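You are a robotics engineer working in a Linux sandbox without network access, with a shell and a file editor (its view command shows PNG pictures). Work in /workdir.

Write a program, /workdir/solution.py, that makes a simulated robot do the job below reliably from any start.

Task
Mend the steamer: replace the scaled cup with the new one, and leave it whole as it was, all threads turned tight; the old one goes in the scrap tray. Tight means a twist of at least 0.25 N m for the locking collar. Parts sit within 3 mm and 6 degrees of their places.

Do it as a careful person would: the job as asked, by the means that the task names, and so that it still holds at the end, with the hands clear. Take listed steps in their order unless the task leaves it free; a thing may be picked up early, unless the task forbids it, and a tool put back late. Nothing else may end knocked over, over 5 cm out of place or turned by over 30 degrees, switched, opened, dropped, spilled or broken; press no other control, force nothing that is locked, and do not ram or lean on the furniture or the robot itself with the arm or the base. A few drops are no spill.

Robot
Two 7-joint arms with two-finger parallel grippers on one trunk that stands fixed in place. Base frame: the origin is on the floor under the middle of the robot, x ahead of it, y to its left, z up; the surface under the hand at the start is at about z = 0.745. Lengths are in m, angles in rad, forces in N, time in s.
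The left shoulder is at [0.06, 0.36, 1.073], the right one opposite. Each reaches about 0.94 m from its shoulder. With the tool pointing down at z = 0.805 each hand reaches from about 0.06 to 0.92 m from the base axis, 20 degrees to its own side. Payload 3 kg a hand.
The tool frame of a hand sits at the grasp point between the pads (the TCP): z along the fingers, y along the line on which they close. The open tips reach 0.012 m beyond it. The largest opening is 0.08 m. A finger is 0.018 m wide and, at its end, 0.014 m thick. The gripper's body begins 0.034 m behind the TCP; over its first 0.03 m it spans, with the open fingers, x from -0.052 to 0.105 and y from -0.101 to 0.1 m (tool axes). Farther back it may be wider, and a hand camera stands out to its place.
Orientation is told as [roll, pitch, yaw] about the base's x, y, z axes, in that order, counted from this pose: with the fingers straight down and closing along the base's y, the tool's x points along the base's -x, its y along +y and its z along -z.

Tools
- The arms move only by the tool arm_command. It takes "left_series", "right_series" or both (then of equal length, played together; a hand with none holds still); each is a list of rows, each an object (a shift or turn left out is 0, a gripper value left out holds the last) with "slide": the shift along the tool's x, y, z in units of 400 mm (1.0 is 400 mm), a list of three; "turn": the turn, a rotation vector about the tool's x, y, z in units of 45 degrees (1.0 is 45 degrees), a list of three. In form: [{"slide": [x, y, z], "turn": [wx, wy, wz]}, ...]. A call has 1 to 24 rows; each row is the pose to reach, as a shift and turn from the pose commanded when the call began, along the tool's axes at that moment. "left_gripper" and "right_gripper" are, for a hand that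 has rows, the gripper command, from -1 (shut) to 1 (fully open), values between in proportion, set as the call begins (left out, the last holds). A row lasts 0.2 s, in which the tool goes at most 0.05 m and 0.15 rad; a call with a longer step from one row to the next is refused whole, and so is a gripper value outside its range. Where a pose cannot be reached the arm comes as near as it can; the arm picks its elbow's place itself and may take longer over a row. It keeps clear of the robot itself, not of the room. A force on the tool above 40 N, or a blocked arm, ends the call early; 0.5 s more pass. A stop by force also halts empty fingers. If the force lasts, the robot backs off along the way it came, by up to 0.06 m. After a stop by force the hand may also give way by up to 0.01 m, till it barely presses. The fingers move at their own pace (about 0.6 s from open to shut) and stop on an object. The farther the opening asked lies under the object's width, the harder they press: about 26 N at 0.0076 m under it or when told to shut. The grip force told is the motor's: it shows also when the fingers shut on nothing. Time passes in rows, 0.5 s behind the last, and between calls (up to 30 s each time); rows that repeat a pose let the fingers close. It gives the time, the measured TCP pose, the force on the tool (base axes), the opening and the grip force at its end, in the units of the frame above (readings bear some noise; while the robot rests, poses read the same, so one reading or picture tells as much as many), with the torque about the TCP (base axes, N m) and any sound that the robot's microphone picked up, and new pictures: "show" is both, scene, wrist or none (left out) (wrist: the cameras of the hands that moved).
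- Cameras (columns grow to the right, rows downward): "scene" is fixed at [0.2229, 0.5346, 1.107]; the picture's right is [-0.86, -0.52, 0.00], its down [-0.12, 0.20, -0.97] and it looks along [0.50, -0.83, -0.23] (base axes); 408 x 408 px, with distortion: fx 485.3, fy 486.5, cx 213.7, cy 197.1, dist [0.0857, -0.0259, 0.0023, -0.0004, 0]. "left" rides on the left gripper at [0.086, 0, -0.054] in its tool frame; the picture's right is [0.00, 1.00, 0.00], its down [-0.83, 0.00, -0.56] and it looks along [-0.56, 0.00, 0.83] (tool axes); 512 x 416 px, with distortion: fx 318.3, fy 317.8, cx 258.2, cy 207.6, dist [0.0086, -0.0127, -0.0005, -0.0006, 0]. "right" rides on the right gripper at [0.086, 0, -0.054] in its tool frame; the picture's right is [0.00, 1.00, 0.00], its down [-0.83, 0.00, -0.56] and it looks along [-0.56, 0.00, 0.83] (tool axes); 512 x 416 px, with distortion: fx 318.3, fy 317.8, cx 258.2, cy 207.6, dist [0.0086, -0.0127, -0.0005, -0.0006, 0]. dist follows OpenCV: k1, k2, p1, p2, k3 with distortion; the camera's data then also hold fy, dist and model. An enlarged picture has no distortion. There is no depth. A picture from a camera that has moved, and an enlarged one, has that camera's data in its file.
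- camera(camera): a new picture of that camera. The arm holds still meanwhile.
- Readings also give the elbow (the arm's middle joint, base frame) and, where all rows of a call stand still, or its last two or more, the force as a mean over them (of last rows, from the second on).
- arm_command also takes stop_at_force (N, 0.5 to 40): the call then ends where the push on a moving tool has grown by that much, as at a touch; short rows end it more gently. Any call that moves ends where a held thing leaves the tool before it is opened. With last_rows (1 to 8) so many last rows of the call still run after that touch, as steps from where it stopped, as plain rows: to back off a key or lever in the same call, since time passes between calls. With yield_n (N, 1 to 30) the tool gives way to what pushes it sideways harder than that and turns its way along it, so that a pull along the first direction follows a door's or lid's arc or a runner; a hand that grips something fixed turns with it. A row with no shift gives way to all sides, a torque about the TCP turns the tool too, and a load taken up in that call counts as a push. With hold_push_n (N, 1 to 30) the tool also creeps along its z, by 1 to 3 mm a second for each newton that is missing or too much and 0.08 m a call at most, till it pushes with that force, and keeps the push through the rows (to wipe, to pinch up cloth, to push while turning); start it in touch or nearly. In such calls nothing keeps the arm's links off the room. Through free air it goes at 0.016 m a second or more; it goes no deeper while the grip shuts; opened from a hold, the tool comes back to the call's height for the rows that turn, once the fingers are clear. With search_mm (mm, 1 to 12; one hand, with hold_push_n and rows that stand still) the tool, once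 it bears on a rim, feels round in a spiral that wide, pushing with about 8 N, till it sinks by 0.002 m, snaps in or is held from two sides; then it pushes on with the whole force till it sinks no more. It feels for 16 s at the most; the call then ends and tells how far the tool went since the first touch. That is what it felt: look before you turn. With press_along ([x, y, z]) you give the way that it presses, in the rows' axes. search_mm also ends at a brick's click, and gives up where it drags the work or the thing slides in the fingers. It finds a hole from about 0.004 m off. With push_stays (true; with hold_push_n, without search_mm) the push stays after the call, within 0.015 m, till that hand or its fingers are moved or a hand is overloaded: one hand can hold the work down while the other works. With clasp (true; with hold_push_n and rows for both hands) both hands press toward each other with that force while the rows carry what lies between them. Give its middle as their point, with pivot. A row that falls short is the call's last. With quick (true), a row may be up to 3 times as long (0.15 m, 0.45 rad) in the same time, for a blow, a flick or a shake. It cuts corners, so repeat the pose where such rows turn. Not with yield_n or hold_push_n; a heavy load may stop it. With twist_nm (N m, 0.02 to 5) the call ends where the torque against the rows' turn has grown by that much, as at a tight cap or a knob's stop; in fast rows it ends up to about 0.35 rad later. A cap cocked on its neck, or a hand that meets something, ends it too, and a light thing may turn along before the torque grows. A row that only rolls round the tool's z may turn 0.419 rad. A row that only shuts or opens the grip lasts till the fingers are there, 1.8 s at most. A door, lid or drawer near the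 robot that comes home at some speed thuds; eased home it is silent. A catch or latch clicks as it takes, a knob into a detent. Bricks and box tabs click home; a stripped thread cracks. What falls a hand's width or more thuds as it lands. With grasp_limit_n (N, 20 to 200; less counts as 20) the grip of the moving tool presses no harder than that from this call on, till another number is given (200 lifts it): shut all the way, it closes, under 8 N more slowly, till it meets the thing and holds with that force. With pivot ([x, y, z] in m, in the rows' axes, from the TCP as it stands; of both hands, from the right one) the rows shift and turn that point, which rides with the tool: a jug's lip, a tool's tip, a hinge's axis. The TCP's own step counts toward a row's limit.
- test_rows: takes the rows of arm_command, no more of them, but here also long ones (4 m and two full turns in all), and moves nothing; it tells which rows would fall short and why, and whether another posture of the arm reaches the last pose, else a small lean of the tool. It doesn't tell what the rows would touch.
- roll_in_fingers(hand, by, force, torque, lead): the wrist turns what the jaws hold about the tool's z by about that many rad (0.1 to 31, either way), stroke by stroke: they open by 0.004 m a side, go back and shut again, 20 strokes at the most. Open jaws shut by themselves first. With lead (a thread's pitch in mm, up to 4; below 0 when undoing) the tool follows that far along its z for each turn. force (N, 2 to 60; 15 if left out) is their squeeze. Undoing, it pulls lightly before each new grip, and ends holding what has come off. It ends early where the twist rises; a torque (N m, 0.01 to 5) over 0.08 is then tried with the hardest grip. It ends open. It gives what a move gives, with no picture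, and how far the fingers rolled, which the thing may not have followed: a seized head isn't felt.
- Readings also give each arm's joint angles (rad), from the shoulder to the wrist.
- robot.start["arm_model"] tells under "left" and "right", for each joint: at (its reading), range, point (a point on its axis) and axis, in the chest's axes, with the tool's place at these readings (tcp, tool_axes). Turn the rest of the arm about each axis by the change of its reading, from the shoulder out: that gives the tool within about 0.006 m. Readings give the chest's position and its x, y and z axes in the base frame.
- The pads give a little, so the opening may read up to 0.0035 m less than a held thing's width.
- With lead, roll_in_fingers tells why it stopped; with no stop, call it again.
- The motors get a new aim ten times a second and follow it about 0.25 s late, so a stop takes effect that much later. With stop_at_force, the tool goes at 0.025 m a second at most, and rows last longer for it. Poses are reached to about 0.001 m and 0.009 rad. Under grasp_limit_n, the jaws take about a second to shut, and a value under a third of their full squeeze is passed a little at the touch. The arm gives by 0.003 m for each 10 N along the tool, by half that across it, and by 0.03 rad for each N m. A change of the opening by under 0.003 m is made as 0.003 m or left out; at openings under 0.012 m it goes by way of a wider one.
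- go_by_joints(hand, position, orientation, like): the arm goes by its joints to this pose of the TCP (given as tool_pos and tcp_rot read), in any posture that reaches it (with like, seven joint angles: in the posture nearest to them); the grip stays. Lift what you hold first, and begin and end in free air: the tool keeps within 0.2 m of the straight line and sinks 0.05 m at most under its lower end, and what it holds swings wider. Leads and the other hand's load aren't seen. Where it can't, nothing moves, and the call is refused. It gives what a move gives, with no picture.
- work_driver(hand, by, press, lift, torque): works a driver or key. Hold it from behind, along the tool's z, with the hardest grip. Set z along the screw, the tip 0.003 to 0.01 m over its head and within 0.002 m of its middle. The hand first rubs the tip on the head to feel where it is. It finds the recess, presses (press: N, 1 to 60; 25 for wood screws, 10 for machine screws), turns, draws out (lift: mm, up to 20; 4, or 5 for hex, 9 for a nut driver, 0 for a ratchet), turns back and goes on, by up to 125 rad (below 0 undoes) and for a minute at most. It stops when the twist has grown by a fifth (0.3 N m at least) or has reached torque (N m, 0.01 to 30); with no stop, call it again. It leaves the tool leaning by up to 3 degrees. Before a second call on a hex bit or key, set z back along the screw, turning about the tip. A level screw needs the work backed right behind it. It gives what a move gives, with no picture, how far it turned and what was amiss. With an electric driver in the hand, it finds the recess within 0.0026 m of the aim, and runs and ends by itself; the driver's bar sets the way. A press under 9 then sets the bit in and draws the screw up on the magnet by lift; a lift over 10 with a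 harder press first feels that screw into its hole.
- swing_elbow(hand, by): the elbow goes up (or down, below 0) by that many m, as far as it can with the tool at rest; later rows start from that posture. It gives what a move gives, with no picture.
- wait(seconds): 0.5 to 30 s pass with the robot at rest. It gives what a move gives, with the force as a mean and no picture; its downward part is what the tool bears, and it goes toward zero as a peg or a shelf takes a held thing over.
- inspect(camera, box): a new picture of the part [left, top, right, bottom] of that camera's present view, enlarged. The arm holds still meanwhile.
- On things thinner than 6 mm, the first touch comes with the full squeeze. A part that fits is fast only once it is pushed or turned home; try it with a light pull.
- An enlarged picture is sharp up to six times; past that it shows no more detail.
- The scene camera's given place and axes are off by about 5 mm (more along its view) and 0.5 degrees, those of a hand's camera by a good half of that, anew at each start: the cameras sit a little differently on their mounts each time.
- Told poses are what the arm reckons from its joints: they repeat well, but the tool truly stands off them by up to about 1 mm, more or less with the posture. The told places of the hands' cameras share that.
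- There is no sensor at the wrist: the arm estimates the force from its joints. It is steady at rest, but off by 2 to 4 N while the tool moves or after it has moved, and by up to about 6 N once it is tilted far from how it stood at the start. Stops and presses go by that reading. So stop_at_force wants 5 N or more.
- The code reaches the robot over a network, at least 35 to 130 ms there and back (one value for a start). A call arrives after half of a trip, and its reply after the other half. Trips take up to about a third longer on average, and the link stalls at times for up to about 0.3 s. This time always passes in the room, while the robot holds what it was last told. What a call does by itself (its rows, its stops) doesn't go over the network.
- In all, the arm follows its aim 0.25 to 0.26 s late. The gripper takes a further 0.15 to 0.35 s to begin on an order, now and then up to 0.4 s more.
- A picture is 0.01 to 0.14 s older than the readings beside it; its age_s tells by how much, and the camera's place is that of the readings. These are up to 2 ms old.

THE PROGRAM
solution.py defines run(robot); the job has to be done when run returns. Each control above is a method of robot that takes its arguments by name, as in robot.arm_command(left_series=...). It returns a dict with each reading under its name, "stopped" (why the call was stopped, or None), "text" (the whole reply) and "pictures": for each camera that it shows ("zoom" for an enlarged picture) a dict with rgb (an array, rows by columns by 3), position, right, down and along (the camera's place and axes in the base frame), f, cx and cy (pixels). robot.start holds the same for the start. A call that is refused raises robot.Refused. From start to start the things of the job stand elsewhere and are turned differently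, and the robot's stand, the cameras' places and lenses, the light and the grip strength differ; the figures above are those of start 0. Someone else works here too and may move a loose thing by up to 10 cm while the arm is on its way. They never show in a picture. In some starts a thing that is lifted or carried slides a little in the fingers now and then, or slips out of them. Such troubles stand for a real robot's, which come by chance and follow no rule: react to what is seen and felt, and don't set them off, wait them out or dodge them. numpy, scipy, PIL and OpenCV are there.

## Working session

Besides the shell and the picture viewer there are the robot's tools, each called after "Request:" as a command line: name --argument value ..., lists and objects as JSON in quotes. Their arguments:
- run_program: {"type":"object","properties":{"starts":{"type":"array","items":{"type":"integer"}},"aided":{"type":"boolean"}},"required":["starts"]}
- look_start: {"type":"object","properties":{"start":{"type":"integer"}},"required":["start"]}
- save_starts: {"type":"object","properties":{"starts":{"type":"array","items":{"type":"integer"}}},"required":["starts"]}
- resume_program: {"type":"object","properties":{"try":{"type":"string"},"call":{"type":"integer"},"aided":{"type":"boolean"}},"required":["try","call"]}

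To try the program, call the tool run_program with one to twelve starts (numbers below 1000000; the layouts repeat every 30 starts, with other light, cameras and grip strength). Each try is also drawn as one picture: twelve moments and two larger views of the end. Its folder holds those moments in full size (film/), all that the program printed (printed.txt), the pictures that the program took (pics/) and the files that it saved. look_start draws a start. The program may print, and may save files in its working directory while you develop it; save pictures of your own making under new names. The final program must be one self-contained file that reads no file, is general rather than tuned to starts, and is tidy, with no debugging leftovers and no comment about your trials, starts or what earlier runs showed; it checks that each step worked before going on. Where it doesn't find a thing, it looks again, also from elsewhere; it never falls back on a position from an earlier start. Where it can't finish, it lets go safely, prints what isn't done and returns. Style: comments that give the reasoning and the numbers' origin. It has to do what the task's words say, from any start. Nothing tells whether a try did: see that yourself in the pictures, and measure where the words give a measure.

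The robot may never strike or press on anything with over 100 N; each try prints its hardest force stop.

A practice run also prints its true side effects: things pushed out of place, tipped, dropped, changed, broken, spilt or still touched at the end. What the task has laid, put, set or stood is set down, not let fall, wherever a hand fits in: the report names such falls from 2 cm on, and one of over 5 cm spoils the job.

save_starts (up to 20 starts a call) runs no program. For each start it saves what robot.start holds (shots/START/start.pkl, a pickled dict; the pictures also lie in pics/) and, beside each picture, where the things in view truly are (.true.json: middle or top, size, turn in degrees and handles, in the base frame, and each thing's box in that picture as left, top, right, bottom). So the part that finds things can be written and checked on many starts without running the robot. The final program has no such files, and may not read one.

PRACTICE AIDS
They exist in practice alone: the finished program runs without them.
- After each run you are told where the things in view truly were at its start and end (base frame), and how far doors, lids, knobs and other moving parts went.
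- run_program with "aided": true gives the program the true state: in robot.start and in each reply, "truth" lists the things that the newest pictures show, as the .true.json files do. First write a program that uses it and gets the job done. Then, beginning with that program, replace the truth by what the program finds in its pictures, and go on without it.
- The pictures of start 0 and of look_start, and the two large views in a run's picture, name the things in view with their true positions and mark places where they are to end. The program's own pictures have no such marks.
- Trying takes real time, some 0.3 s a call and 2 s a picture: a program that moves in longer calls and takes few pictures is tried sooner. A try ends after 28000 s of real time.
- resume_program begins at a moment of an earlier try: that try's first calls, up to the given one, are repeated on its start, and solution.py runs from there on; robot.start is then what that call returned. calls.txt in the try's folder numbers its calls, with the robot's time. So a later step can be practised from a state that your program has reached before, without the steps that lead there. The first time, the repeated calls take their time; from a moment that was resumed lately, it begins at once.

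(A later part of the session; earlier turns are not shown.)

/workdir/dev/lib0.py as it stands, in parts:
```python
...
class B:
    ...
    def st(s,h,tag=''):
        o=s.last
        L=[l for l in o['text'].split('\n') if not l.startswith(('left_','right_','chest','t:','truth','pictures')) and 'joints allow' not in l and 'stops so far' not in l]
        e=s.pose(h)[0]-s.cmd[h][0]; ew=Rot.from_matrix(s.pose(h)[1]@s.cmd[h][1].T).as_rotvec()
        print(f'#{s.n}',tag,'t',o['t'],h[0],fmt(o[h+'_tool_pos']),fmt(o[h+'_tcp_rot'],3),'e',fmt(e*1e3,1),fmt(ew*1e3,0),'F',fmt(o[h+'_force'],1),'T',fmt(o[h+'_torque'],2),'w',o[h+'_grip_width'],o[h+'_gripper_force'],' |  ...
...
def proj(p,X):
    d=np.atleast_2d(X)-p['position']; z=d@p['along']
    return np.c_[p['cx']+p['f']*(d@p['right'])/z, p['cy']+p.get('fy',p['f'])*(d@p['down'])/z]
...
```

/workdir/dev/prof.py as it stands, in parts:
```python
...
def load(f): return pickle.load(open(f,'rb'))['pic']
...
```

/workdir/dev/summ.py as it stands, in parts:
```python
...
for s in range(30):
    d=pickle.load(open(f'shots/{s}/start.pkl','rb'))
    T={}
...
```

View /workdir/runs/020_start12/film.png

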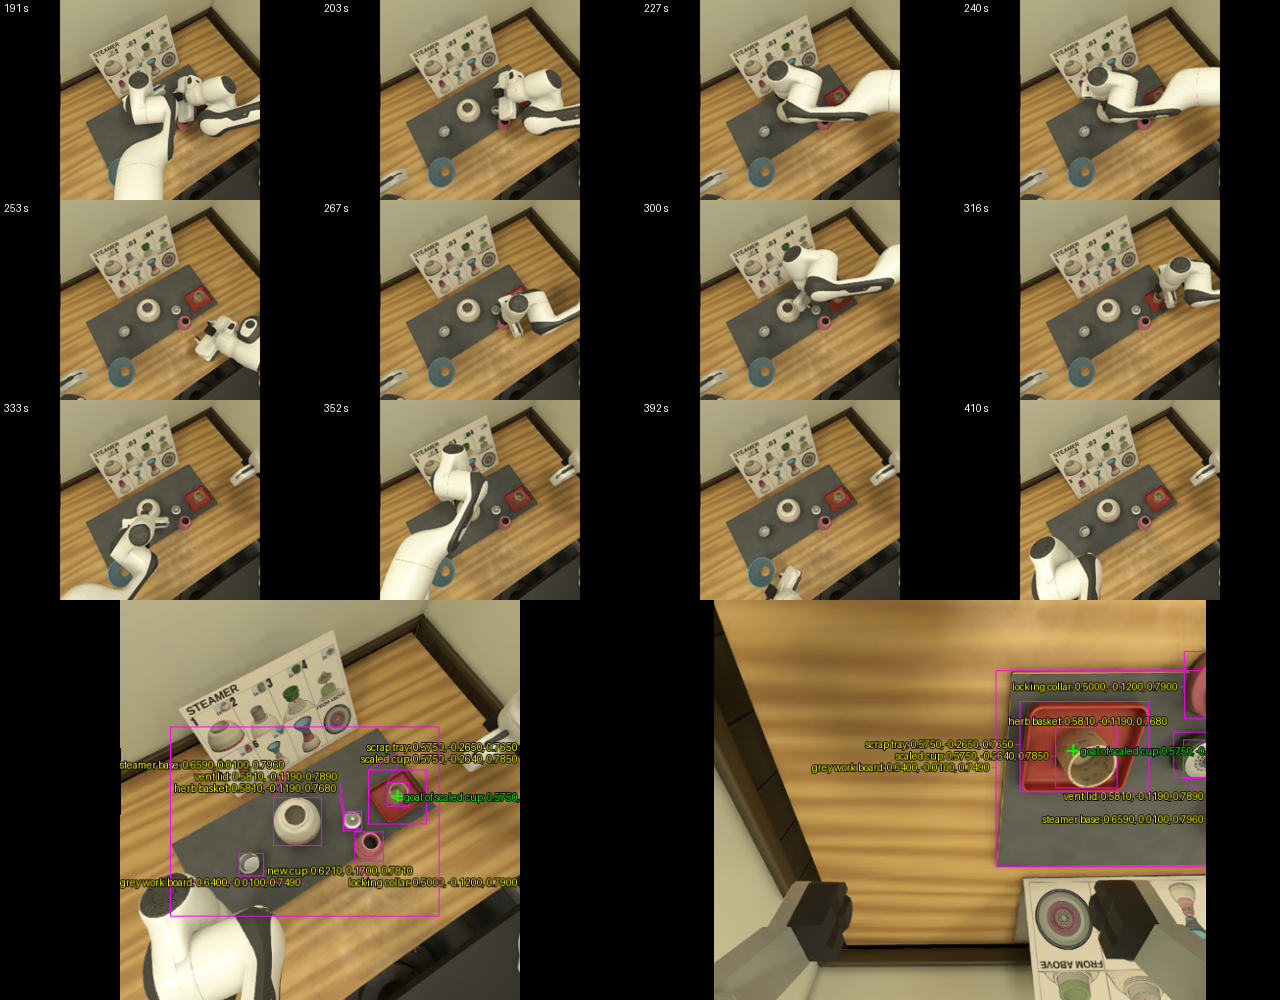

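```bash
cd /workdir; python3 - <<'EOF'
import pickle,glob,os
for f in sorted(glob.glob('runs/020*/x_k*.pkl'),key=lambda f:pickle.load(open(f,'rb'))['last']['t']):
    l=pickle.load(open(f,'rb'))['last']
    print(os.path.basename(f)[4:-4],l['t'],l['right_elbow'],l['right_joint angles'] if '_r_' in f else (l['left_elbow'],l['left_joint angles']))
EOF
```

```text
base_r_12_0.8_0.22 206.1 [0.3099, -0.3788, 1.2819] [-0.325, 0.686, 0.833, 2.412, 0.202, -0.468, -0.808]
base_r_30_0.9_0.22 209.9 [0.2589, -0.328, 1.3299] [-0.052, 0.435, 0.534, 2.236, -0.026, 0.126, -0.48]
base_r_45_0.3_0.22 214.2 [0.2481, -0.2778, 1.327] [0.288, 0.433, 0.305, 1.983, -0.323, 0.586, 0.508]
base_r_60_-0.8_0.22 219.0 [0.282, -0.243, 1.282] [0.424, 0.627, 0.19, 1.559, -0.047, 0.981, 1.407]
base_r_60_0.4_0.22 223.9 [0.2868, -0.266, 1.2881] [0.279, 0.607, 0.339, 1.604, -0.209, 1.04, 0.281]
base_r_60_1.6_0.22 228.8 [0.3059, -0.2869, 1.275] [0.134, 0.672, 0.501, 1.555, -0.428, 1.059, -0.831]
base_r_75_0.4_0.25 233.7 [0.327, -0.2289, 1.208] [0.372, 0.899, 0.309, 0.979, -0.178, 1.625, 0.229]
base_r_60_2.6_0.22 239.8 [0.323, -0.2969, 1.2561] [0.054, 0.761, 0.628, 1.485, -0.574, 1.037, -1.763]
base_r_60_0.4_0.33 245.9 [0.226, -0.294, 1.3468] [0.187, 0.337, 0.431, 1.773, -0.136, 1.138, 0.262]
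collar_r_12_0.3_0.2 251.7 [0.232, -0.5549, 1.2698] [-1.168, 0.855, 1.412, 2.827, -2.478, 0.878, 1.955]
collar_r_35_0.5_0.2 255.6 [0.2571, -0.5399, 1.261] [-1.038, 0.857, 1.255, 2.602, -1.864, 0.634, 1.237]
collar_r_55_-0.6_0.18 260.7 [0.2991, -0.461, 1.272] [-0.698, 0.792, 1.162, 2.323, -1.133, 0.817, 1.88]
collar_r_55_1.4_0.18 267.2 [0.304, -0.537, 1.1981] [-0.895, 1.1, 1.319, 2.313, -1.354, 1.066, -0.098]
collar_r_75_0.4_0.2 272.1 [0.332, -0.4599, 1.2229] [-0.625, 0.99, 1.227, 2.023, -0.89, 1.306, 0.681]
basket_r_18_1.4_0.18 277.2 [0.2419, -0.6171, 1.1592] [-1.216, 1.258, 1.436, 2.334, -1.236, 0.801, -0.25]
basket_r_35_1.3_0.17 281.1 [0.2801, -0.584, 1.1632] [-1.049, 1.215, 1.307, 2.246, -1.349, 0.794, -0.236]
basket_r_60_-0.6_0.17 287.4 [0.3109, -0.4539, 1.2591] [-0.639, 0.834, 1.126, 2.053, -0.888, 0.934, 1.583]
basket_r_60_2.2_0.17 295.1 [0.332, -0.505, 1.181] [-0.756, 1.169, 1.368, 2.042, -1.354, 1.262, -0.983]
basket_r_78_0.4_0.18 301.4 [0.356, -0.412, 1.201] [-0.426, 1.047, 1.136, 1.63, -0.822, 1.501, 0.522]
old_r_25_0.6_0.18 305.4 [0.15, -0.6011, 1.2739] [-1.536, 0.906, 1.67, 2.508, -1.215, 0.771, 0.403]
old_r_55_-0.6_0.17 310.3 [0.2419, -0.512, 1.298] [-1.028, 0.693, 1.216, 2.274, -0.951, 0.841, 1.436]
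old_r_55_1.2_0.17 316.5 [0.2408, -0.5871, 1.221] [-1.18, 1.035, 1.386, 2.241, -1.225, 1.1, -0.267]
old_r_75_0.2_0.2 321.4 [0.2859, -0.513, 1.252] [-0.887, 0.887, 1.244, 1.93, -0.78, 1.386, 0.517]
base_l_14_-0.2_0.22 329.4 [0.062, -0.5909, 1.304] ([0.278, 0.35, 1.316], [-0.23, 0.532, 0.805, 2.225, -2.051, 0.538, 2.073])
base_l_35_-0.5_0.22 333.5 [0.061, -0.591, 1.3042] ([0.281, 0.3839, 1.3122], [-0.403, 0.565, 0.901, 2.15, -1.04, 0.435, 0.759])
base_l_60_0.8_0.22 338.6 [0.062, -0.591, 1.3039] ([0.323, 0.322, 1.262], [-0.079, 0.761, 0.796, 1.593, -0.524, 1.044, 1.646])
base_l_60_-0.4_0.22 343.5 [0.062, -0.591, 1.3039] ([0.3319, 0.353, 1.253], [-0.225, 0.824, 0.969, 1.618, -0.7, 1.176, 0.527])
base_l_60_-1.6_0.22 348.4 [0.062, -0.591, 1.3039] ([0.3471, 0.371, 1.229], [-0.297, 0.941, 1.091, 1.566, -0.925, 1.253, -0.614])
base_l_75_-0.4_0.25 353.1 [0.062, -0.591, 1.3039] ([0.353, 0.2869, 1.1968], [0.03, 1.012, 0.899, 1.066, -0.616, 1.67, 0.398])
base_l_60_-0.4_0.33 357.9 [0.062, -0.591, 1.3039] ([0.2719, 0.3762, 1.321], [-0.436, 0.572, 1.157, 1.796, -0.536, 1.227, 0.487])
new_l_18_-1.3_0.18 363.0 [0.062, -0.591, 1.3039] ([0.2419, 0.611, 1.1759], [-1.19, 1.136, 1.15, 2.278, -0.939, 0.401, -0.771])
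new_l_40_-1.2_0.18 367.4 [0.0621, -0.591, 1.304] ([0.2689, 0.5249, 1.2621], [-0.953, 0.829, 1.145, 2.204, -0.934, 0.611, -0.405])
new_l_55_0.8_0.17 374.1 [0.0621, -0.591, 1.304] ([0.2851, 0.397, 1.3071], [-0.422, 0.574, 0.787, 2.056, -0.618, 0.752, 1.555])
new_l_55_-1.4_0.17 380.8 [0.061, -0.5911, 1.3042] ([0.3009, 0.4781, 1.2591], [-0.735, 0.831, 1.115, 2.025, -0.951, 0.932, -0.501])
new_l_75_-0.2_0.2 386.1 [0.062, -0.5911, 1.304] ([0.3271, 0.41, 1.2538], [-0.429, 0.815, 0.925, 1.665, -0.56, 1.344, 0.466])
hood_l_10_-0.3_0.22 389.6 [0.0609, -0.591, 1.303] ([0.1058, 0.2961, 1.3901], [-0.869, -0.161, 1.178, 2.457, 0.26, 0.684, -0.133])
hood_l_25_0.5_0.22 394.0 [0.0609, -0.591, 1.303] ([-0.065, 0.1749, 1.3112], [-0.602, -0.691, 1.665, 2.967, 0.991, 0.187, 0.606])
hood_l_45_-1.0_0.22 399.5 [0.0609, -0.591, 1.303] ([0.0578, 0.3339, 1.399], [-0.148, -0.262, 0.307, 2.869, 0.522, 0.452, -1.309])
hood_l_60_0.8_0.22 405.2 [0.0609, -0.591, 1.303] ([0.07, 0.2819, 1.3899], [-0.641, -0.269, 0.972, 2.676, 0.456, 0.712, 0.747])
hood_l_75_-0.2_0.25 409.6 [0.0609, -0.591, 1.303] ([0.1221, 0.328, 1.3921], [-0.579, -0.07, 0.817, 2.412, 0.066, 1.119, -0.012])
```

```bash
cd /workdir; cat > dev/ortho.py <<'EOF'
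import pickle,cv2,numpy as np,json,glob,sys
def proj(p,X):
    d=X-p['position']; z=d@p['along']; x=d@p['right']/z; y=d@p['down']/z
    k=p.get('dist',[0]*5); r2=x*x+y*y; g=1+k[0]*r2+k[1]*r2*r2
    u=p['cx']+p['f']*x*g; v=p['cy']+p.get('fy',p['f'])*y*g; u[(z<0)|(r2>1.5)]=-1
    return u.astype('f4'),v.astype('f4')
out=[]
for s in map(int,sys.argv[1:]):
    st=pickle.load(open(f'shots/{s}/start.pkl','rb'))
    xs=np.arange(1.3,0.1,-0.004); ys=np.arange(1.0,-1.0,-0.004); Y,X=np.meshgrid(ys,xs); P=np.dstack([X,Y,X*0+0.745])
    im=np.zeros(X.shape+(3,),'u1')
    for c in('scene','left','right'):
        p=st['pictures'][c]; w=cv2.remap(p['rgb'],*proj(p,P),1); m=w.sum(2)>0; im[m]=w[m]
    im=im[:,:,::-1].copy()
    for y in np.arange(-0.8,0.9,0.2): cv2.line(im,(int((1-y)/0.004),0),(int((1-y)/0.004),300),(0,255,0),1); cv2.putText(im,'%.1f'%y,(int((1-y)/0.004),290),0,0.35,(0,255,255),1)
    for x in np.arange(0.2,1.3,0.2): cv2.line(im,(0,int((1.3-x)/0.004)),(500,int((1.3-x)/0.004)),(0,255,0),1); cv2.putText(im,'%.1f'%x,(0,int((1.3-x)/0.004)),0,0.35,(0,255,255),1)
    cv2.putText(im,str(s),(440,20),0,0.7,(0,255,255),2); out.append(im)
cv2.imwrite('dev/m.png',np.vstack([np.hstack(out[i:i+3]) for i in range(0,len(out),3)]))
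EOF
python3 dev/ortho.py 12 2 6 13 1 3 8 10 7; python3 - <<'EOF'
import pickle
for s in range(30):
    st=pickle.load(open(f'/workdir/shots/{s}/start.pkl','rb')); print(s,st['right_tool_pos'],st['right_elbow'],st['left_tool_pos'],st['left_elbow'],st['pictures']['scene']['position'].round(2))
EOF
```

```text
0 [0.5357, -0.2711, 1.1287] [0.0669, -0.353, 1.399] [0.6059, 0.1078, 1.108] [0.1749, 0.31, 1.3751] [0.22 0.53 1.11]
1 [0.5779, -0.3849, 1.175] [0.0991, -0.3619, 1.3968] [0.6151, 0.196, 1.1425] [0.156, 0.3329, 1.384] [0.54 0.08 1.75]
2 [0.539, -0.1724, 1.1238] [0.0948, -0.3418, 1.397] [0.4862, 0.2458, 1.1494] [0.0201, 0.354, 1.3969] [0.4  0.08 1.7 ]
3 [0.6004, -0.3453, 1.2104] [0.121, -0.358, 1.394] [0.4093, 0.5925, 1.1591] [0.0091, 0.3291, 1.394] [0.25 0.1  1.94]
4 [0.6075, -0.2515, 1.1938] [0.136, -0.3449, 1.39] [0.6459, 0.1896, 1.1773] [0.1851, 0.3272, 1.3729] [ 0.45 -0.05  1.79]
5 [0.5793, -0.3501, 1.1912] [0.0989, -0.3589, 1.3971] [0.4845, 0.195, 1.1074] [0.0391, 0.351, 1.3989] [ 0.43 -0.09  1.8 ]
6 [0.5385, -0.1076, 1.1438] [0.1149, -0.3289, 1.394] [0.4629, 0.306, 1.2039] [-0.0149, 0.3581, 1.3909] [0.37 0.37 2.11]
7 [0.588, -0.1541, 1.1055] [0.147, -0.3271, 1.386] [0.5757, 0.3739, 1.1658] [0.0959, 0.361, 1.398] [0.48 0.15 1.76]
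8 [0.6219, -0.2037, 1.1902] [0.159, -0.334, 1.383] [0.4732, 0.3383, 1.1713] [-0.0069, 0.3601, 1.393] [0.22 0.83 1.23]
9 [0.6232, -0.2504, 1.1247] [0.1551, -0.3432, 1.3851] [0.6268, 0.2776, 1.1903] [0.1509, 0.3471, 1.3859] [0.32 0.02 1.75]
10 [0.5278, -0.1059, 1.1639] [0.1051, -0.3331, 1.3949] [0.5083, 0.2473, 1.1678] [0.0398, 0.3511, 1.3991] [0.46 0.13 1.73]
11 [0.5728, -0.2358, 1.1391] [0.1081, -0.346, 1.3959] [0.5705, 0.3595, 1.1135] [0.0969, 0.3598, 1.3968] [0.34 0.19 1.73]
12 [0.638, -0.2055, 1.1434] [0.1749, -0.332, 1.3769] [0.5208, 0.2895, 1.1117] [0.053, 0.353, 1.3988] [0.4  0.07 1.75]
13 [0.6295, -0.2073, 1.1236] [0.169, -0.333, 1.38] [0.5183, 0.315, 1.1525] [0.0418, 0.356, 1.399] [0.45 0.13 1.76]
14 [0.5953, -0.2387, 1.1522] [0.1279, -0.3441, 1.392] [0.6114, 0.2108, 1.1137] [0.153, 0.336, 1.3851] [0.42 0.06 1.71]
15 [0.5302, -0.2549, 1.1771] [0.0599, -0.3521, 1.3988] [0.662, 0.1936, 1.1599] [0.2, 0.3261, 1.3662] [ 0.47 -0.04  1.78]
16 [0.5078, -0.1696, 1.124] [0.067, -0.347, 1.399] [0.5613, 0.284, 1.1063] [0.0952, 0.3521, 1.398] [ 0.26 -0.25  2.05]
17 [0.6298, -0.2426, 1.1154] [0.164, -0.3399, 1.382] [0.5581, 0.232, 1.1909] [0.0911, 0.3468, 1.398] [ 0.5  -0.04  1.77]
18 [0.5643, -0.3065, 1.1858] [0.086, -0.3539, 1.3988] [0.5939, 0.286, 1.139] [0.1199, 0.3511, 1.3939] [0.45 0.09 1.77]
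19 [0.5486, -0.2775, 1.1062] [0.083, -0.352, 1.399] [0.5772, 0.2195, 1.1911] [0.113, 0.3431, 1.3951] [ 0.49 -0.15  1.78]
20 [0.4579, -0.2604, 1.1501] [-0.011, -0.36, 1.3919] [0.5959, 0.1622, 1.1968] [0.145, 0.3289, 1.387] [ 0.46 -0.14  1.78]
21 [0.4868, -0.2071, 1.1263] [0.034, -0.3521, 1.3979] [0.6279, 0.1631, 1.1692] [0.175, 0.3241, 1.3768] [ 0.5  -0.34  1.73]
22 [0.5106, -0.3067, 1.1846] [0.0331, -0.3551, 1.3978] [0.57, 0.2216, 1.1874] [0.105, 0.344, 1.3963] [0.33 0.08 1.76]
23 [0.539, -0.2383, 1.163] [0.072, -0.3481, 1.399] [0.5122, 0.1633, 1.1178] [0.0751, 0.3469, 1.3991] [0.17 0.48 1.19]
24 [0.6365, -0.2814, 1.1167] [0.1649, -0.3471, 1.3819] [0.5914, 0.2411, 1.1256] [0.1261, 0.3441, 1.3921] [ 0.27 -0.29  2.02]
25 [0.5811, -0.3375, 1.1387] [0.1041, -0.3581, 1.3971] [0.6185, 0.1435, 1.1354] [0.1731, 0.3179, 1.3771] [0.33 0.01 1.7 ]
26 [0.5002, -0.3159, 1.1649] [0.0219, -0.3551, 1.3969] [0.5882, 0.1469, 1.1736] [0.1428, 0.3268, 1.3869] [ 0.44 -0.19  1.77]
27 [0.5947, -0.3116, 1.1711] [0.1159, -0.354, 1.3951] [0.4742, 0.217, 1.1386] [0.0168, 0.355, 1.3971] [ 0.29 -0.08  1.74]
28 [0.4466, -0.2533, 1.1316] [-0.018, -0.363, 1.39] [0.5278, 0.1308, 1.1089] [0.1022, 0.3361, 1.3961] [ 0.52 -0.31  1.74]
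29 [0.6041, -0.2037, 1.1396] [0.1439, -0.336, 1.388] [0.5909, 0.2285, 1.1646] [0.1238, 0.343, 1.3932] [0.39 0.03 1.73]
```

View /workdir/dev/m.png

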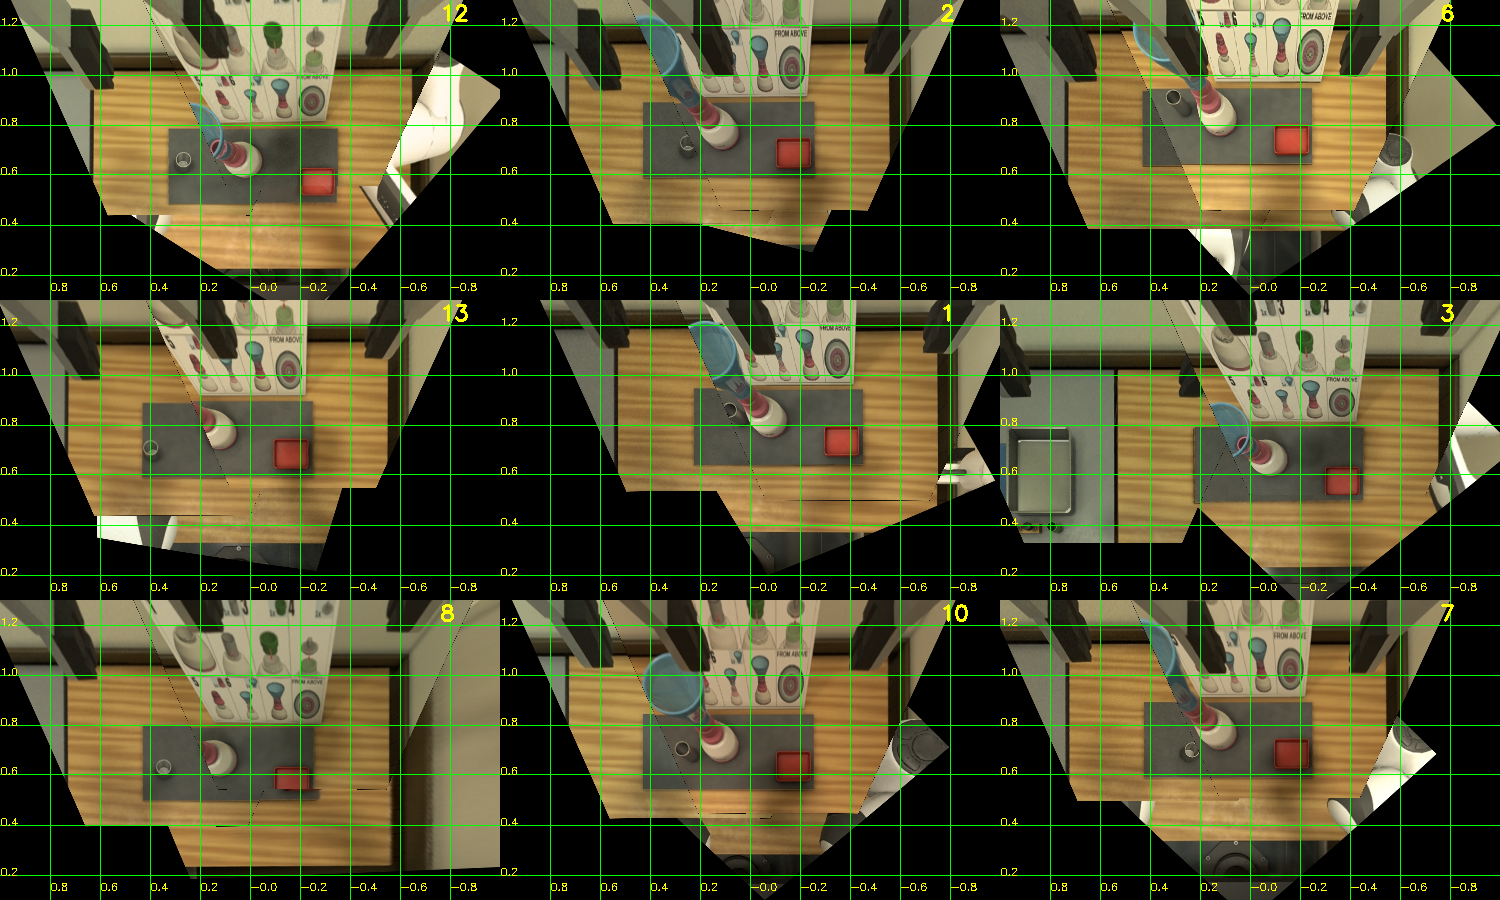

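```bash
cd /workdir; cat > dev/side.py <<'EOF'
import pickle,cv2,numpy as np,sys
def proj(p,X):
    d=X-p['position']; z=d@p['along']; x=d@p['right']/z; y=d@p['down']/z
    k=p.get('dist',[0]*5); r2=x*x+y*y; g=1+k[0]*r2+k[1]*r2*r2
    return (p['cx']+p['f']*x*g).astype('f4'),(p['cy']+p.get('fy',p['f'])*y*g).astype('f4')
def side(f,c,z0,R=0.07,H=0.1,res=0.00025):
    p=pickle.load(open(f,'rb'))['pic']; c=np.array(c); e=c-p['position'][:2]; e/=np.linalg.norm(e); n=np.array([e[1],-e[0]])
    r,z=np.meshgrid(np.arange(-R,R,res),np.arange(H,-0.01,-res))
    im=cv2.remap(p['rgb'],*proj(p,np.dstack([c[0]+r*n[0],c[1]+r*n[1],z0+z])),cv2.INTER_CUBIC)[:,:,::-1].copy(); ov=im.copy()
    for a in np.arange(-R,R,0.01): cv2.line(ov,(round((a+R)/res),0),(round((a+R)/res),2000),(0,255,0),1)
    for a in np.arange(0,H,0.01): cv2.line(ov,(0,round((H-a)/res)),(2000,round((H-a)/res)),(0,255,0),1); cv2.putText(im,'%d'%round(a*1e3),(0,round((H-a)/res)),0,0.4,(0,255,255),1)
    return cv2.addWeighted(im,0.75,ov,0.25,0)
d='runs/020_start12/x_k_'
A=[side(d+'base_r_12_0.8_0.22.pkl',(0.659,0.01),0.754),side(d+'collar_r_12_0.3_0.2.pkl',(0.5,-0.12),0.754),side(d+'hood_l_10_-0.3_0.22.pkl',(0.458,0.261),0.745),
side('runs/015_start12/x_f1l.pkl',(0.659,0.01),0.83),side('runs/014_start12/x_e4.pkl',(0.659,0.01),0.80),side('runs/004_start12/x_sidez2.pkl',(0.66,0.01),0.829)]
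cv2.imwrite('dev/m.png',np.vstack([np.hstack(A[:3]),np.hstack(A[3:])]))
EOF
python3 dev/side.py
```

```text
(no output)
```

View /workdir/dev/m.png

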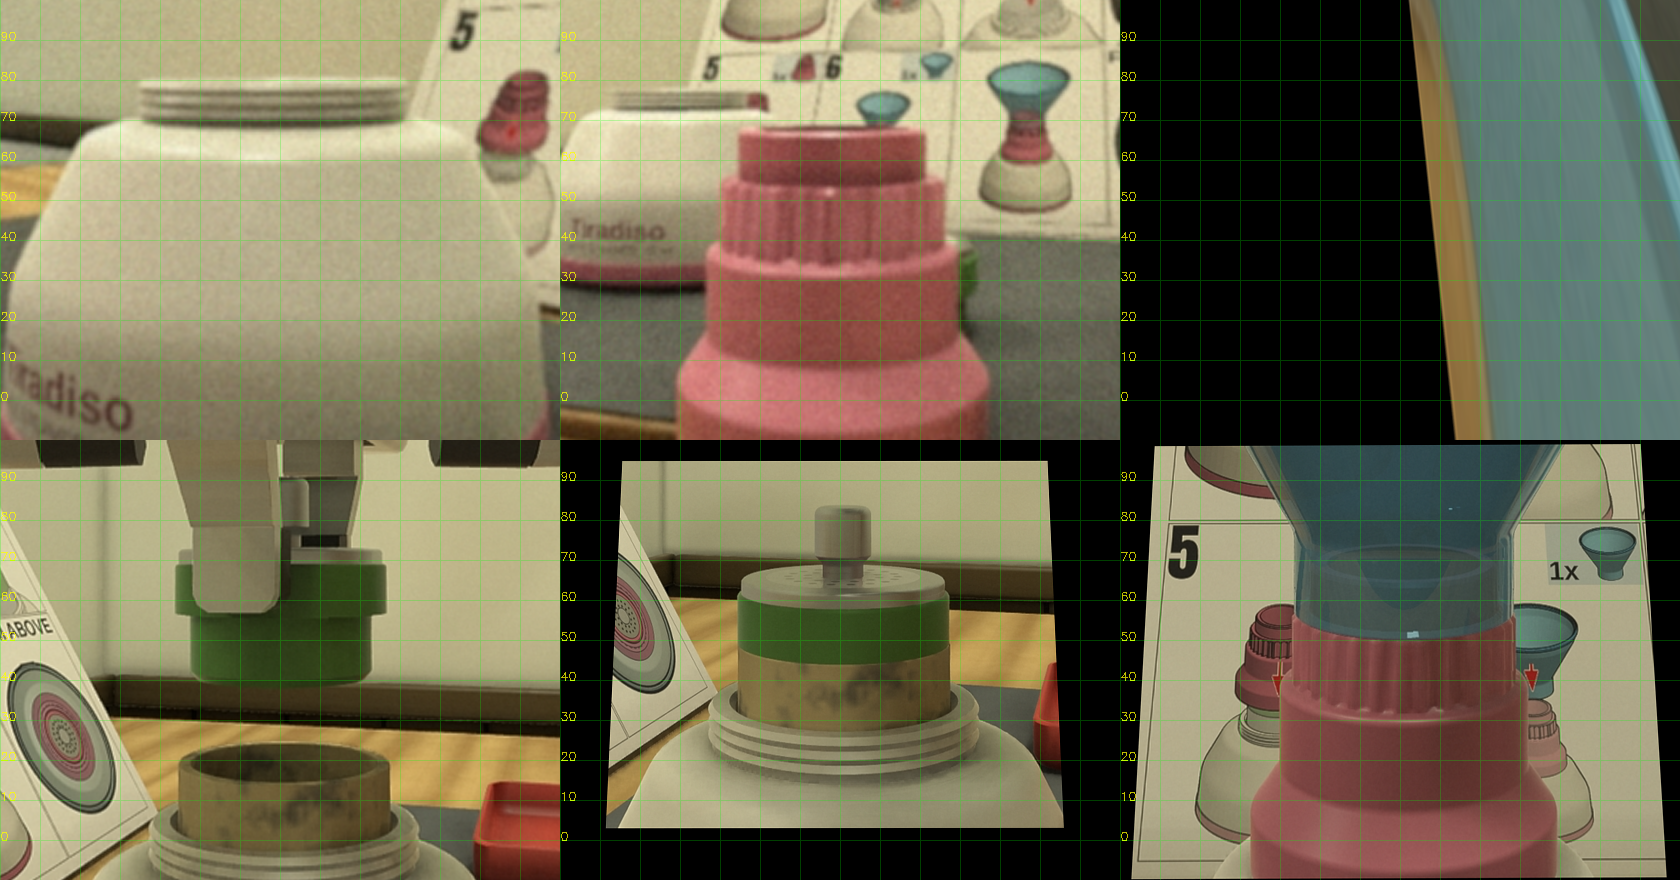

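```bash
cd /workdir; cat > dev/vis.py <<'EOF'
import cv2
import numpy as np
from scipy.spatial.transform import Rotation

UP = np.array([0.0, 0.0, 1.0])


def turn(vector):
    """Rotation matrix (or a stack of them) of a rotation vector."""
    return Rotation.from_rotvec(vector).as_matrix()


def unit(vector):
    return vector / np.linalg.norm(vector, axis=-1, keepdims=True)


class Pose:
    """Where a round part is: the middle of its foot, and a frame whose z is its axis."""

    def __init__(self, foot, frame=np.eye(3)):
        self.foot, self.frame = np.array(foot, float), frame

    def to_world(self, points):
        return points @ self.frame.T + self.foot

    def to_local(self, points):
        return (points - self.foot) @ self.frame

    def moved(self, step):
        """Shifted by step[:3] and turned about the foot by step[3:], in base axes."""
        return Pose(self.foot + step[:3], turn(step[3:]) @ self.frame)

    @property
    def tilt(self):
        return np.arccos(np.clip(self.frame[2, 2], -1, 1))


class Shape:
    """A solid of revolution."""
    CELL = 0.00025

    def __init__(self, name, corners):
        self.name = name
        self.section = np.array([c[:2] for c in corners]) / 1000
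        self.kinds = [c[2] for c in corners]
        self.radius, self.height = self.section.max(axis=0)
        solid = np.zeros((int(self.height / self.CELL) + 4, int(self.radius / self.CELL) + 4), np.uint8)
        cv2.fillPoly(solid, [np.round(self.section / self.CELL).astype(np.int32) + [0, 1]], 1)
        self.solid = cv2.erode(solid, np.ones((3, 3), np.uint8)) > 0

    def hides(self, points, eye):
        """Which points lie behind the solid as seen from the eye (both in its own frame)."""
        rays = eye - points
        steps = np.arange(0.002, np.linalg.norm(rays, axis=1).max(initial=0.01), 0.001)
        mid = np.array([0, 0, self.height / 2])
        near = np.linalg.norm(points - mid, axis=1).max(initial=0) + np.hypot(self.radius, self.height / 2)
        way = points[:, None] + steps[steps < near, None] * unit(rays)[:, None]
        rows = np.clip(np.round(way[..., 2] / self.CELL).astype(int) + 1, 0, self.solid.shape[0] - 1)
        cols = np.minimum(np.round(np.hypot(way[..., 0], way[..., 1]) / self.CELL).astype(int), self.solid.shape[1] - 1)
        return self.solid[rows, cols].any(axis=1)

    def edges(self, eye, spacing):
        """Points and directions of the edges that an eye would see if nothing hid them."""
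        along = unit(np.diff(self.section, axis=0))
        normals = np.c_[along[:, 1], -along[:, 0]]
        away, bearing = np.hypot(eye[0], eye[1]), np.arctan2(eye[1], eye[0])
        points, directions, ids = [], [], []
        for i in range(1, len(self.section) - 1):
            (r, z), kind = self.section[i], self.kinds[i]
            if kind != 'skip':
                angle = np.linspace(0, 2 * np.pi, int(2 * np.pi * r / spacing) + 8, endpoint=False) + bearing
                sight = np.c_[away * np.cos(angle - bearing) - r, np.full(len(angle), eye[2] - z)]
                before, after = sight @ normals[i - 1] > 0, sight @ normals[i] > 0
                angle = angle[before | after if kind == 'crease' else before != after]
                points.append(np.c_[r * np.cos(angle), r * np.sin(angle), np.full(len(angle), z)])
                directions.append(np.c_[-np.sin(angle), np.cos(angle), np.zeros(len(angle))])
                ids.append(np.full(len(angle), float(i)))
            if 'skip' not in self.kinds[i:i + 2] and normals[i, 0] > 0.1:
                cosine = (r - normals[i, 1] / normals[i, 0] * (eye[2] - z)) / max(away, 1e-6)
                if abs(cosine) < 1:
                    count = int(np.linalg.norm(self.section[i + 1] - self.section[i]) / spacing + 0.7)
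                    share = (np.arange(count) + 0.5) / max(count, 1)
                    rz = self.section[i] + share[:, None] * (self.section[i + 1] - self.section[i])
                    for angle in bearing + np.arccos(cosine) * np.array([1, -1]):
                        spin = np.array([[np.cos(angle), np.sin(angle), 0], [0, 0, 1]])
                        points.append(rz @ spin)
                        directions.append(np.tile(along[i] @ spin, (count, 1)))
                        ids.append(i + share)
        self.ids = np.concatenate(ids)
        return np.vstack(points), np.vstack(directions)


class View:
    """A picture and its camera's geometry; `mount` is the camera's shift and turn on its mount."""

    def __init__(self, picture, mount=np.zeros(6)):
        self.picture = picture
        self.remount(mount)
        self.lab = cv2.cvtColor(cv2.GaussianBlur(picture['rgb'].astype(np.float32) / 255, (0, 0), 0.9), cv2.COLOR_RGB2Lab)
        self.dx = cv2.Sobel(self.lab, cv2.CV_32F, 1, 0, scale=1 / 8)
        self.dy = cv2.Sobel(self.lab, cv2.CV_32F, 0, 1, scale=1 / 8)
        slope = self.dx + 1j * self.dy
        self.grain = (slope ** 2).sum(axis=2) / ((abs(slope) ** 2).sum(axis=2) + 1.5 ** 2)

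    def remount(self, mount):
        told = np.array([self.picture[k] for k in ('right', 'down', 'along')])
        self.mount = mount
        self.eye = self.picture['position'] + mount[:3] @ told
        self.axes = turn(mount[3:]) @ told

    def project(self, points):
        p = self.picture
        k1, k2, p1, p2, _ = p['dist'] if p.get('dist') is not None else np.zeros(5)
        local = (points - self.eye) @ self.axes.T
        depth = np.maximum(local[..., 2], 1e-3)
        x, y = local[..., 0] / depth, local[..., 1] / depth
        r2 = np.minimum(x * x + y * y, 2.0)
        gain = 1 + k1 * r2 + k2 * r2 * r2 + 2 * (p1 * y + p2 * x)
        return np.stack([p['cx'] + p['f'] * (x * gain + p2 * r2),
                         p['cy'] + p.get('fy', p['f']) * (y * gain + p1 * r2)], axis=-1)

    def inside(self, pixels, margin=4):
        rows, cols = self.grain.shape
        return ((pixels >= margin) & (pixels < np.array([cols, rows]) - 1 - margin)).all(axis=-1)

    def sample(self, image, pixels):
        pixels = np.atleast_2d(pixels).astype(np.float32)
        grid = pixels.reshape(len(pixels), -1, 2)
        return cv2.remap(image, grid, None, cv2.INTER_CUBIC, borderMode=cv2.BORDER_REPLICATE)

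    def outline(self, body, pose, blockers=(), gap=4):
        """Visible edge points of a body (in its own frame) with their normals in the picture."""
        eye = pose.to_local(self.eye)
        spacing = gap * np.linalg.norm(eye) / self.picture['f']
        found = [(shape.edges(eye - z * UP, spacing), z) for shape, z in body]
        self.ids = np.vstack([np.c_[np.full(len(s.ids), k), s.ids] for k, (s, z) in enumerate(body)])
        points = np.vstack([edge[0] + z * UP for edge, z in found])
        directions = np.vstack([edge[1] for edge, _ in found])
        world = pose.to_world(points)
        pixels = self.project(world)
        seen = self.inside(pixels)
        for shape, z in body:
            seen[seen] = ~shape.hides(points[seen] - z * UP, eye - z * UP)
        for shape, where in blockers:
            seen[seen] = ~shape.hides(where.to_local(world[seen]), where.to_local(self.eye))
        tangents = self.project(pose.to_world(points + 1e-4 * directions)) - pixels
        self.ids = self.ids[seen]
        return points[seen], unit(tangents[seen, ::-1] * [1, -1] + 1e-12)

    def agreement(self, pixels, normals):
        """From 0 (chance) to 1: how well the picture's edges run along an outline."""
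        rows, cols = self.grain.shape
        u, v = np.round(np.moveaxis(pixels, -1, 0)).astype(int)
        grain = self.grain[np.clip(v, 0, rows - 1), np.clip(u, 0, cols - 1)] * self.inside(pixels, 0)
        return (grain * (normals[..., 0] - 1j * normals[..., 1]) ** 2).real.mean(axis=-1)

    def match(self, pixels, normals, reach):
        """The edge across each outline point, within about `reach` px, and a weight for it."""
        offsets = np.arange(-2 * reach, 2 * reach + 0.1, 0.25)
        lines = pixels[:, None] + offsets[:, None] * normals[:, None]
        across = (self.sample(self.dx, lines) * normals[:, 0, None, None]
                  + self.sample(self.dy, lines) * normals[:, 1, None, None])
        strength = np.linalg.norm(across, axis=2)
        left, mid, right = strength[:, :-2], strength[:, 1:-1], strength[:, 2:]
        merit = mid * (mid >= left) * (mid > right) * np.exp(-0.5 * (offsets[1:-1] / reach) ** 2)
        pick = np.arange(len(pixels)), merit.argmax(axis=1)
        left, mid, right = left[pick], mid[pick], right[pick]
        offset = offsets[1:-1][pick[1]] + 0.125 * np.clip((right - left) / np.maximum(2 * mid - left - right, 1e-6), -1, 1)
        weight = (merit[pick] > 0) * mid ** 2 / (mid ** 2 + 3.0 ** 2)
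        return pixels + offset[:, None] * normals, weight
EOF
cat > dev/shapes.py <<'EOF'
from vis import *
S,C,K='smooth','crease','skip'
P=dict(
base=[(0,0,K),(64,0,K),(64,7,K),(63.3,7.1,C),(63.3,16,S),(62.8,26,S),(60.5,37,S),(56.5,49,S),(52,61,S),(49,68,S),(44.5,72,S),(34,74.5,K),(33,75,K),(33,84.5,S),(32,85,K),(27.2,85,C),(27,45,K),(0,45,K)],
cup=[(0,0,K),(25.8,0,S),(26,54,C),(23,54,C),(23,3,K),(0,3,K)],
basket=[(0,0,K),(22,0,S),(22,16,K),(25.8,16,S),(25.8,28,C),(25,28.1,K),(25,31,S),(4,31.5,K),(4,37,K),(7,37.5,S),(7,49,S),(0,49,K)],
collar=[(0,60,K),(20.5,40,K),(34,10,K),(34,0,K),(37.5,0,S),(37.5,14,S),(31,21,K),(30.7,43,S),(27,43.1,K),(27.3,61,S),(23.3,61.1,K),(23.3,73,S),(20,73,C),(20,60.1,K),(0,60.1,K)],
hood=[(0,19,K),(24,18,K),(24,0,K),(26.5,0,S),(26.5,18,S),(60,84,S),(60.1,85,K),(62,86,S),(62,88.5,S),(58.5,89,C),(57.5,84,K),(24,19,K),(0,19.1,K)],
)
EOF
cat > dev/ov.py <<'EOF'
import sys,pickle; sys.path.insert(0,'/workdir/dev')
from shapes import *
def overlay(v,body,pose,blockers=(),k=2,size=None):
    pts,n=v.outline(body,pose,blockers); px=v.project(pose.to_world(pts))
    lo=px.min(0)-15; hi=px.max(0)+15; c=(lo+hi)/2; h=max((hi-lo)[1],(hi-lo)[0]*416/512); k=416/h
    M=np.array([[k,0,256-k*c[0]],[0,k,208-k*c[1]]]); im=cv2.warpAffine(v.picture['rgb'][:,:,::-1],M,(512,416),flags=cv2.INTER_CUBIC)
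    t,w=v.match(px,n,1.5)
    for p,q,ww in zip(px,t,w):
        d=np.linalg.norm(p-q)
        cv2.circle(im,tuple(np.round((M@[*p,1])*16).astype(int)),18,(0,255,0) if d<0.7 and ww>0.3 else (0,0,255),-1,16,4)
    return im
def grid(ims,cols,out='/workdir/dev/m.png',scale=1):
    while len(ims)%cols: ims.append(np.zeros_like(ims[0]))
    g=np.vstack([np.hstack(ims[i:i+cols]) for i in range(0,len(ims),cols)])
    cv2.imwrite(out,cv2.resize(g,None,fx=scale,fy=scale,interpolation=cv2.INTER_AREA))
EOF
cat > dev/ba.py <<'EOF'
from ov import *
import glob,os
from scipy.optimize import least_squares
pos=dict(base=[0.659,0.01,0.754],collar=[0.5,-0.12,0.754],basket=[0.581,-0.119,0.754],old=[0.575,-0.264,0.758],new=[0.621,0.17,0.754],hood=[0.458,0.261,0.745])
sh=dict(base='base',collar='collar',basket='basket',old='cup',new='cup',hood='hood')
V=[]
for f in sorted(glob.glob('/workdir/runs/020*/x_k*.pkl')):
    t=os.path.basename(f)[4:-4]; n,h=t.split('_')[:2]
    if t in('hood_l_10_-0.3_0.22',): continue
    V.append((t,n,h,View(pickle.load(open(f,'rb'))['pic'])))
shapes={k:Shape(k,v) for k,v in P.items()}
# stage 1: apparent positions by search
rows=[]
for t,n,h,v in V:
    pose=Pose(pos[n]); body=[(shapes[sh[n]],0)]
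    pts,nn=v.outline(body,pose)
    g=np.arange(-0.008,0.0081,0.001); D=np.stack(np.meshgrid(g,g,g),-1).reshape(-1,3)
    s=v.agreement(v.project(pose.to_world(pts)[None]+D[:,None]),nn); i=s.argmax()
    print(t,len(pts),s[i].round(2),(v.axes@D[i]*1e3).round(1))
EOF
cd dev; time python3 ba.py
```

```text
base_l_14_-0.2_0.22 197 0.73 [-1.6 -4.8 -6.9]
base_l_35_-0.5_0.22 222 0.82 [-1.1 -3.6 -5.1]
base_l_60_-0.4_0.22 264 0.83 [-1.  -2.9 -5.1]
base_l_60_-0.4_0.33 192 0.89 [-1.4 -3.6 -5.5]
base_l_60_-1.6_0.22 264 0.85 [-1.1 -2.4 -3.7]
base_l_60_0.8_0.22 261 0.84 [-1.3 -3.4 -5.5]
base_l_75_-0.4_0.25 254 0.87 [-1.6 -2.8 -3.9]
base_r_12_0.8_0.22 127 0.73 [ 1.5 -7.3 -5.6]
base_r_30_0.9_0.22 217 0.84 [ 1.6 -6.4 -5.1]
base_r_45_0.3_0.22 241 0.83 [ 2.4 -6.1 -4.7]
base_r_60_-0.8_0.22 261 0.82 [ 2.7 -5.7 -4.4]
base_r_60_0.4_0.22 263 0.84 [ 1.8 -5.9 -3.4]
base_r_60_0.4_0.33 192 0.88 [ 2.  -4.5 -1.4]
base_r_60_1.6_0.22 265 0.87 [ 2.2 -5.5 -4.3]
base_r_60_2.6_0.22 261 0.85 [ 2.1 -6.1 -5.8]
base_r_75_0.4_0.25 251 0.84 [ 1.8 -5.8 -4.7]
basket_r_18_1.4_0.18 158 0.73 [ 2.1 -6.3  1.2]
basket_r_35_1.3_0.17 192 0.69 [ 2.4 -4.8  0.1]
basket_r_60_-0.6_0.17 188 0.74 [ 2.7 -5.3 -4.2]
basket_r_60_2.2_0.17 188 0.74 [ 2.1 -5.  -0.6]
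basket_r_78_0.4_0.18 170 0.89 [ 2.9 -4.7  2.1]
collar_r_12_0.3_0.2 178 0.79 [ 1.8 -5.4 -1.5]
collar_r_35_0.5_0.2 204 0.79 [ 2.4 -5.  -1.9]
collar_r_55_-0.6_0.18 218 0.71 [ 2.2 -4.9  0.2]
collar_r_55_1.4_0.18 226 0.73 [ 2.1 -5.6 -1.5]
collar_r_75_0.4_0.2 232 0.73 [ 2.  -5.   0.7]
hood_l_25_0.5_0.22 327 0.87 [-1.6 -2.3 -4.9]
hood_l_45_-1.0_0.22 328 0.84 [-0.6 -2.7 -1.2]
hood_l_60_0.8_0.22 249 0.9 [-1.4 -2.5 -1.4]
hood_l_75_-0.2_0.25 222 0.87 [-0.6 -2.6 -1.7]
new_l_18_-1.3_0.18 223 0.68 [-1.  -2.   0.4]
new_l_40_-1.2_0.18 216 0.75 [-1.1 -2.4 -1.3]
new_l_55_-1.4_0.17 220 0.72 [-0.6 -1.8 -1.2]
new_l_55_0.8_0.17 220 0.7 [-1.4 -1.8 -2.5]
new_l_75_-0.2_0.2 183 0.82 [-0.6 -2.3 -2.7]
old_r_25_0.6_0.18 164 0.91 [ 1.3 -5.5 -0.8]
old_r_55_-0.6_0.17 220 0.85 [ 3.  -4.8 -0.9]
old_r_55_1.2_0.17 217 0.89 [ 1.3 -5.1 -1.1]
old_r_75_0.2_0.2 182 0.92 [ 2.  -4.5 -1.2]
real	0m5.715s
user	0m4.499s
sys	0m1.262s
```

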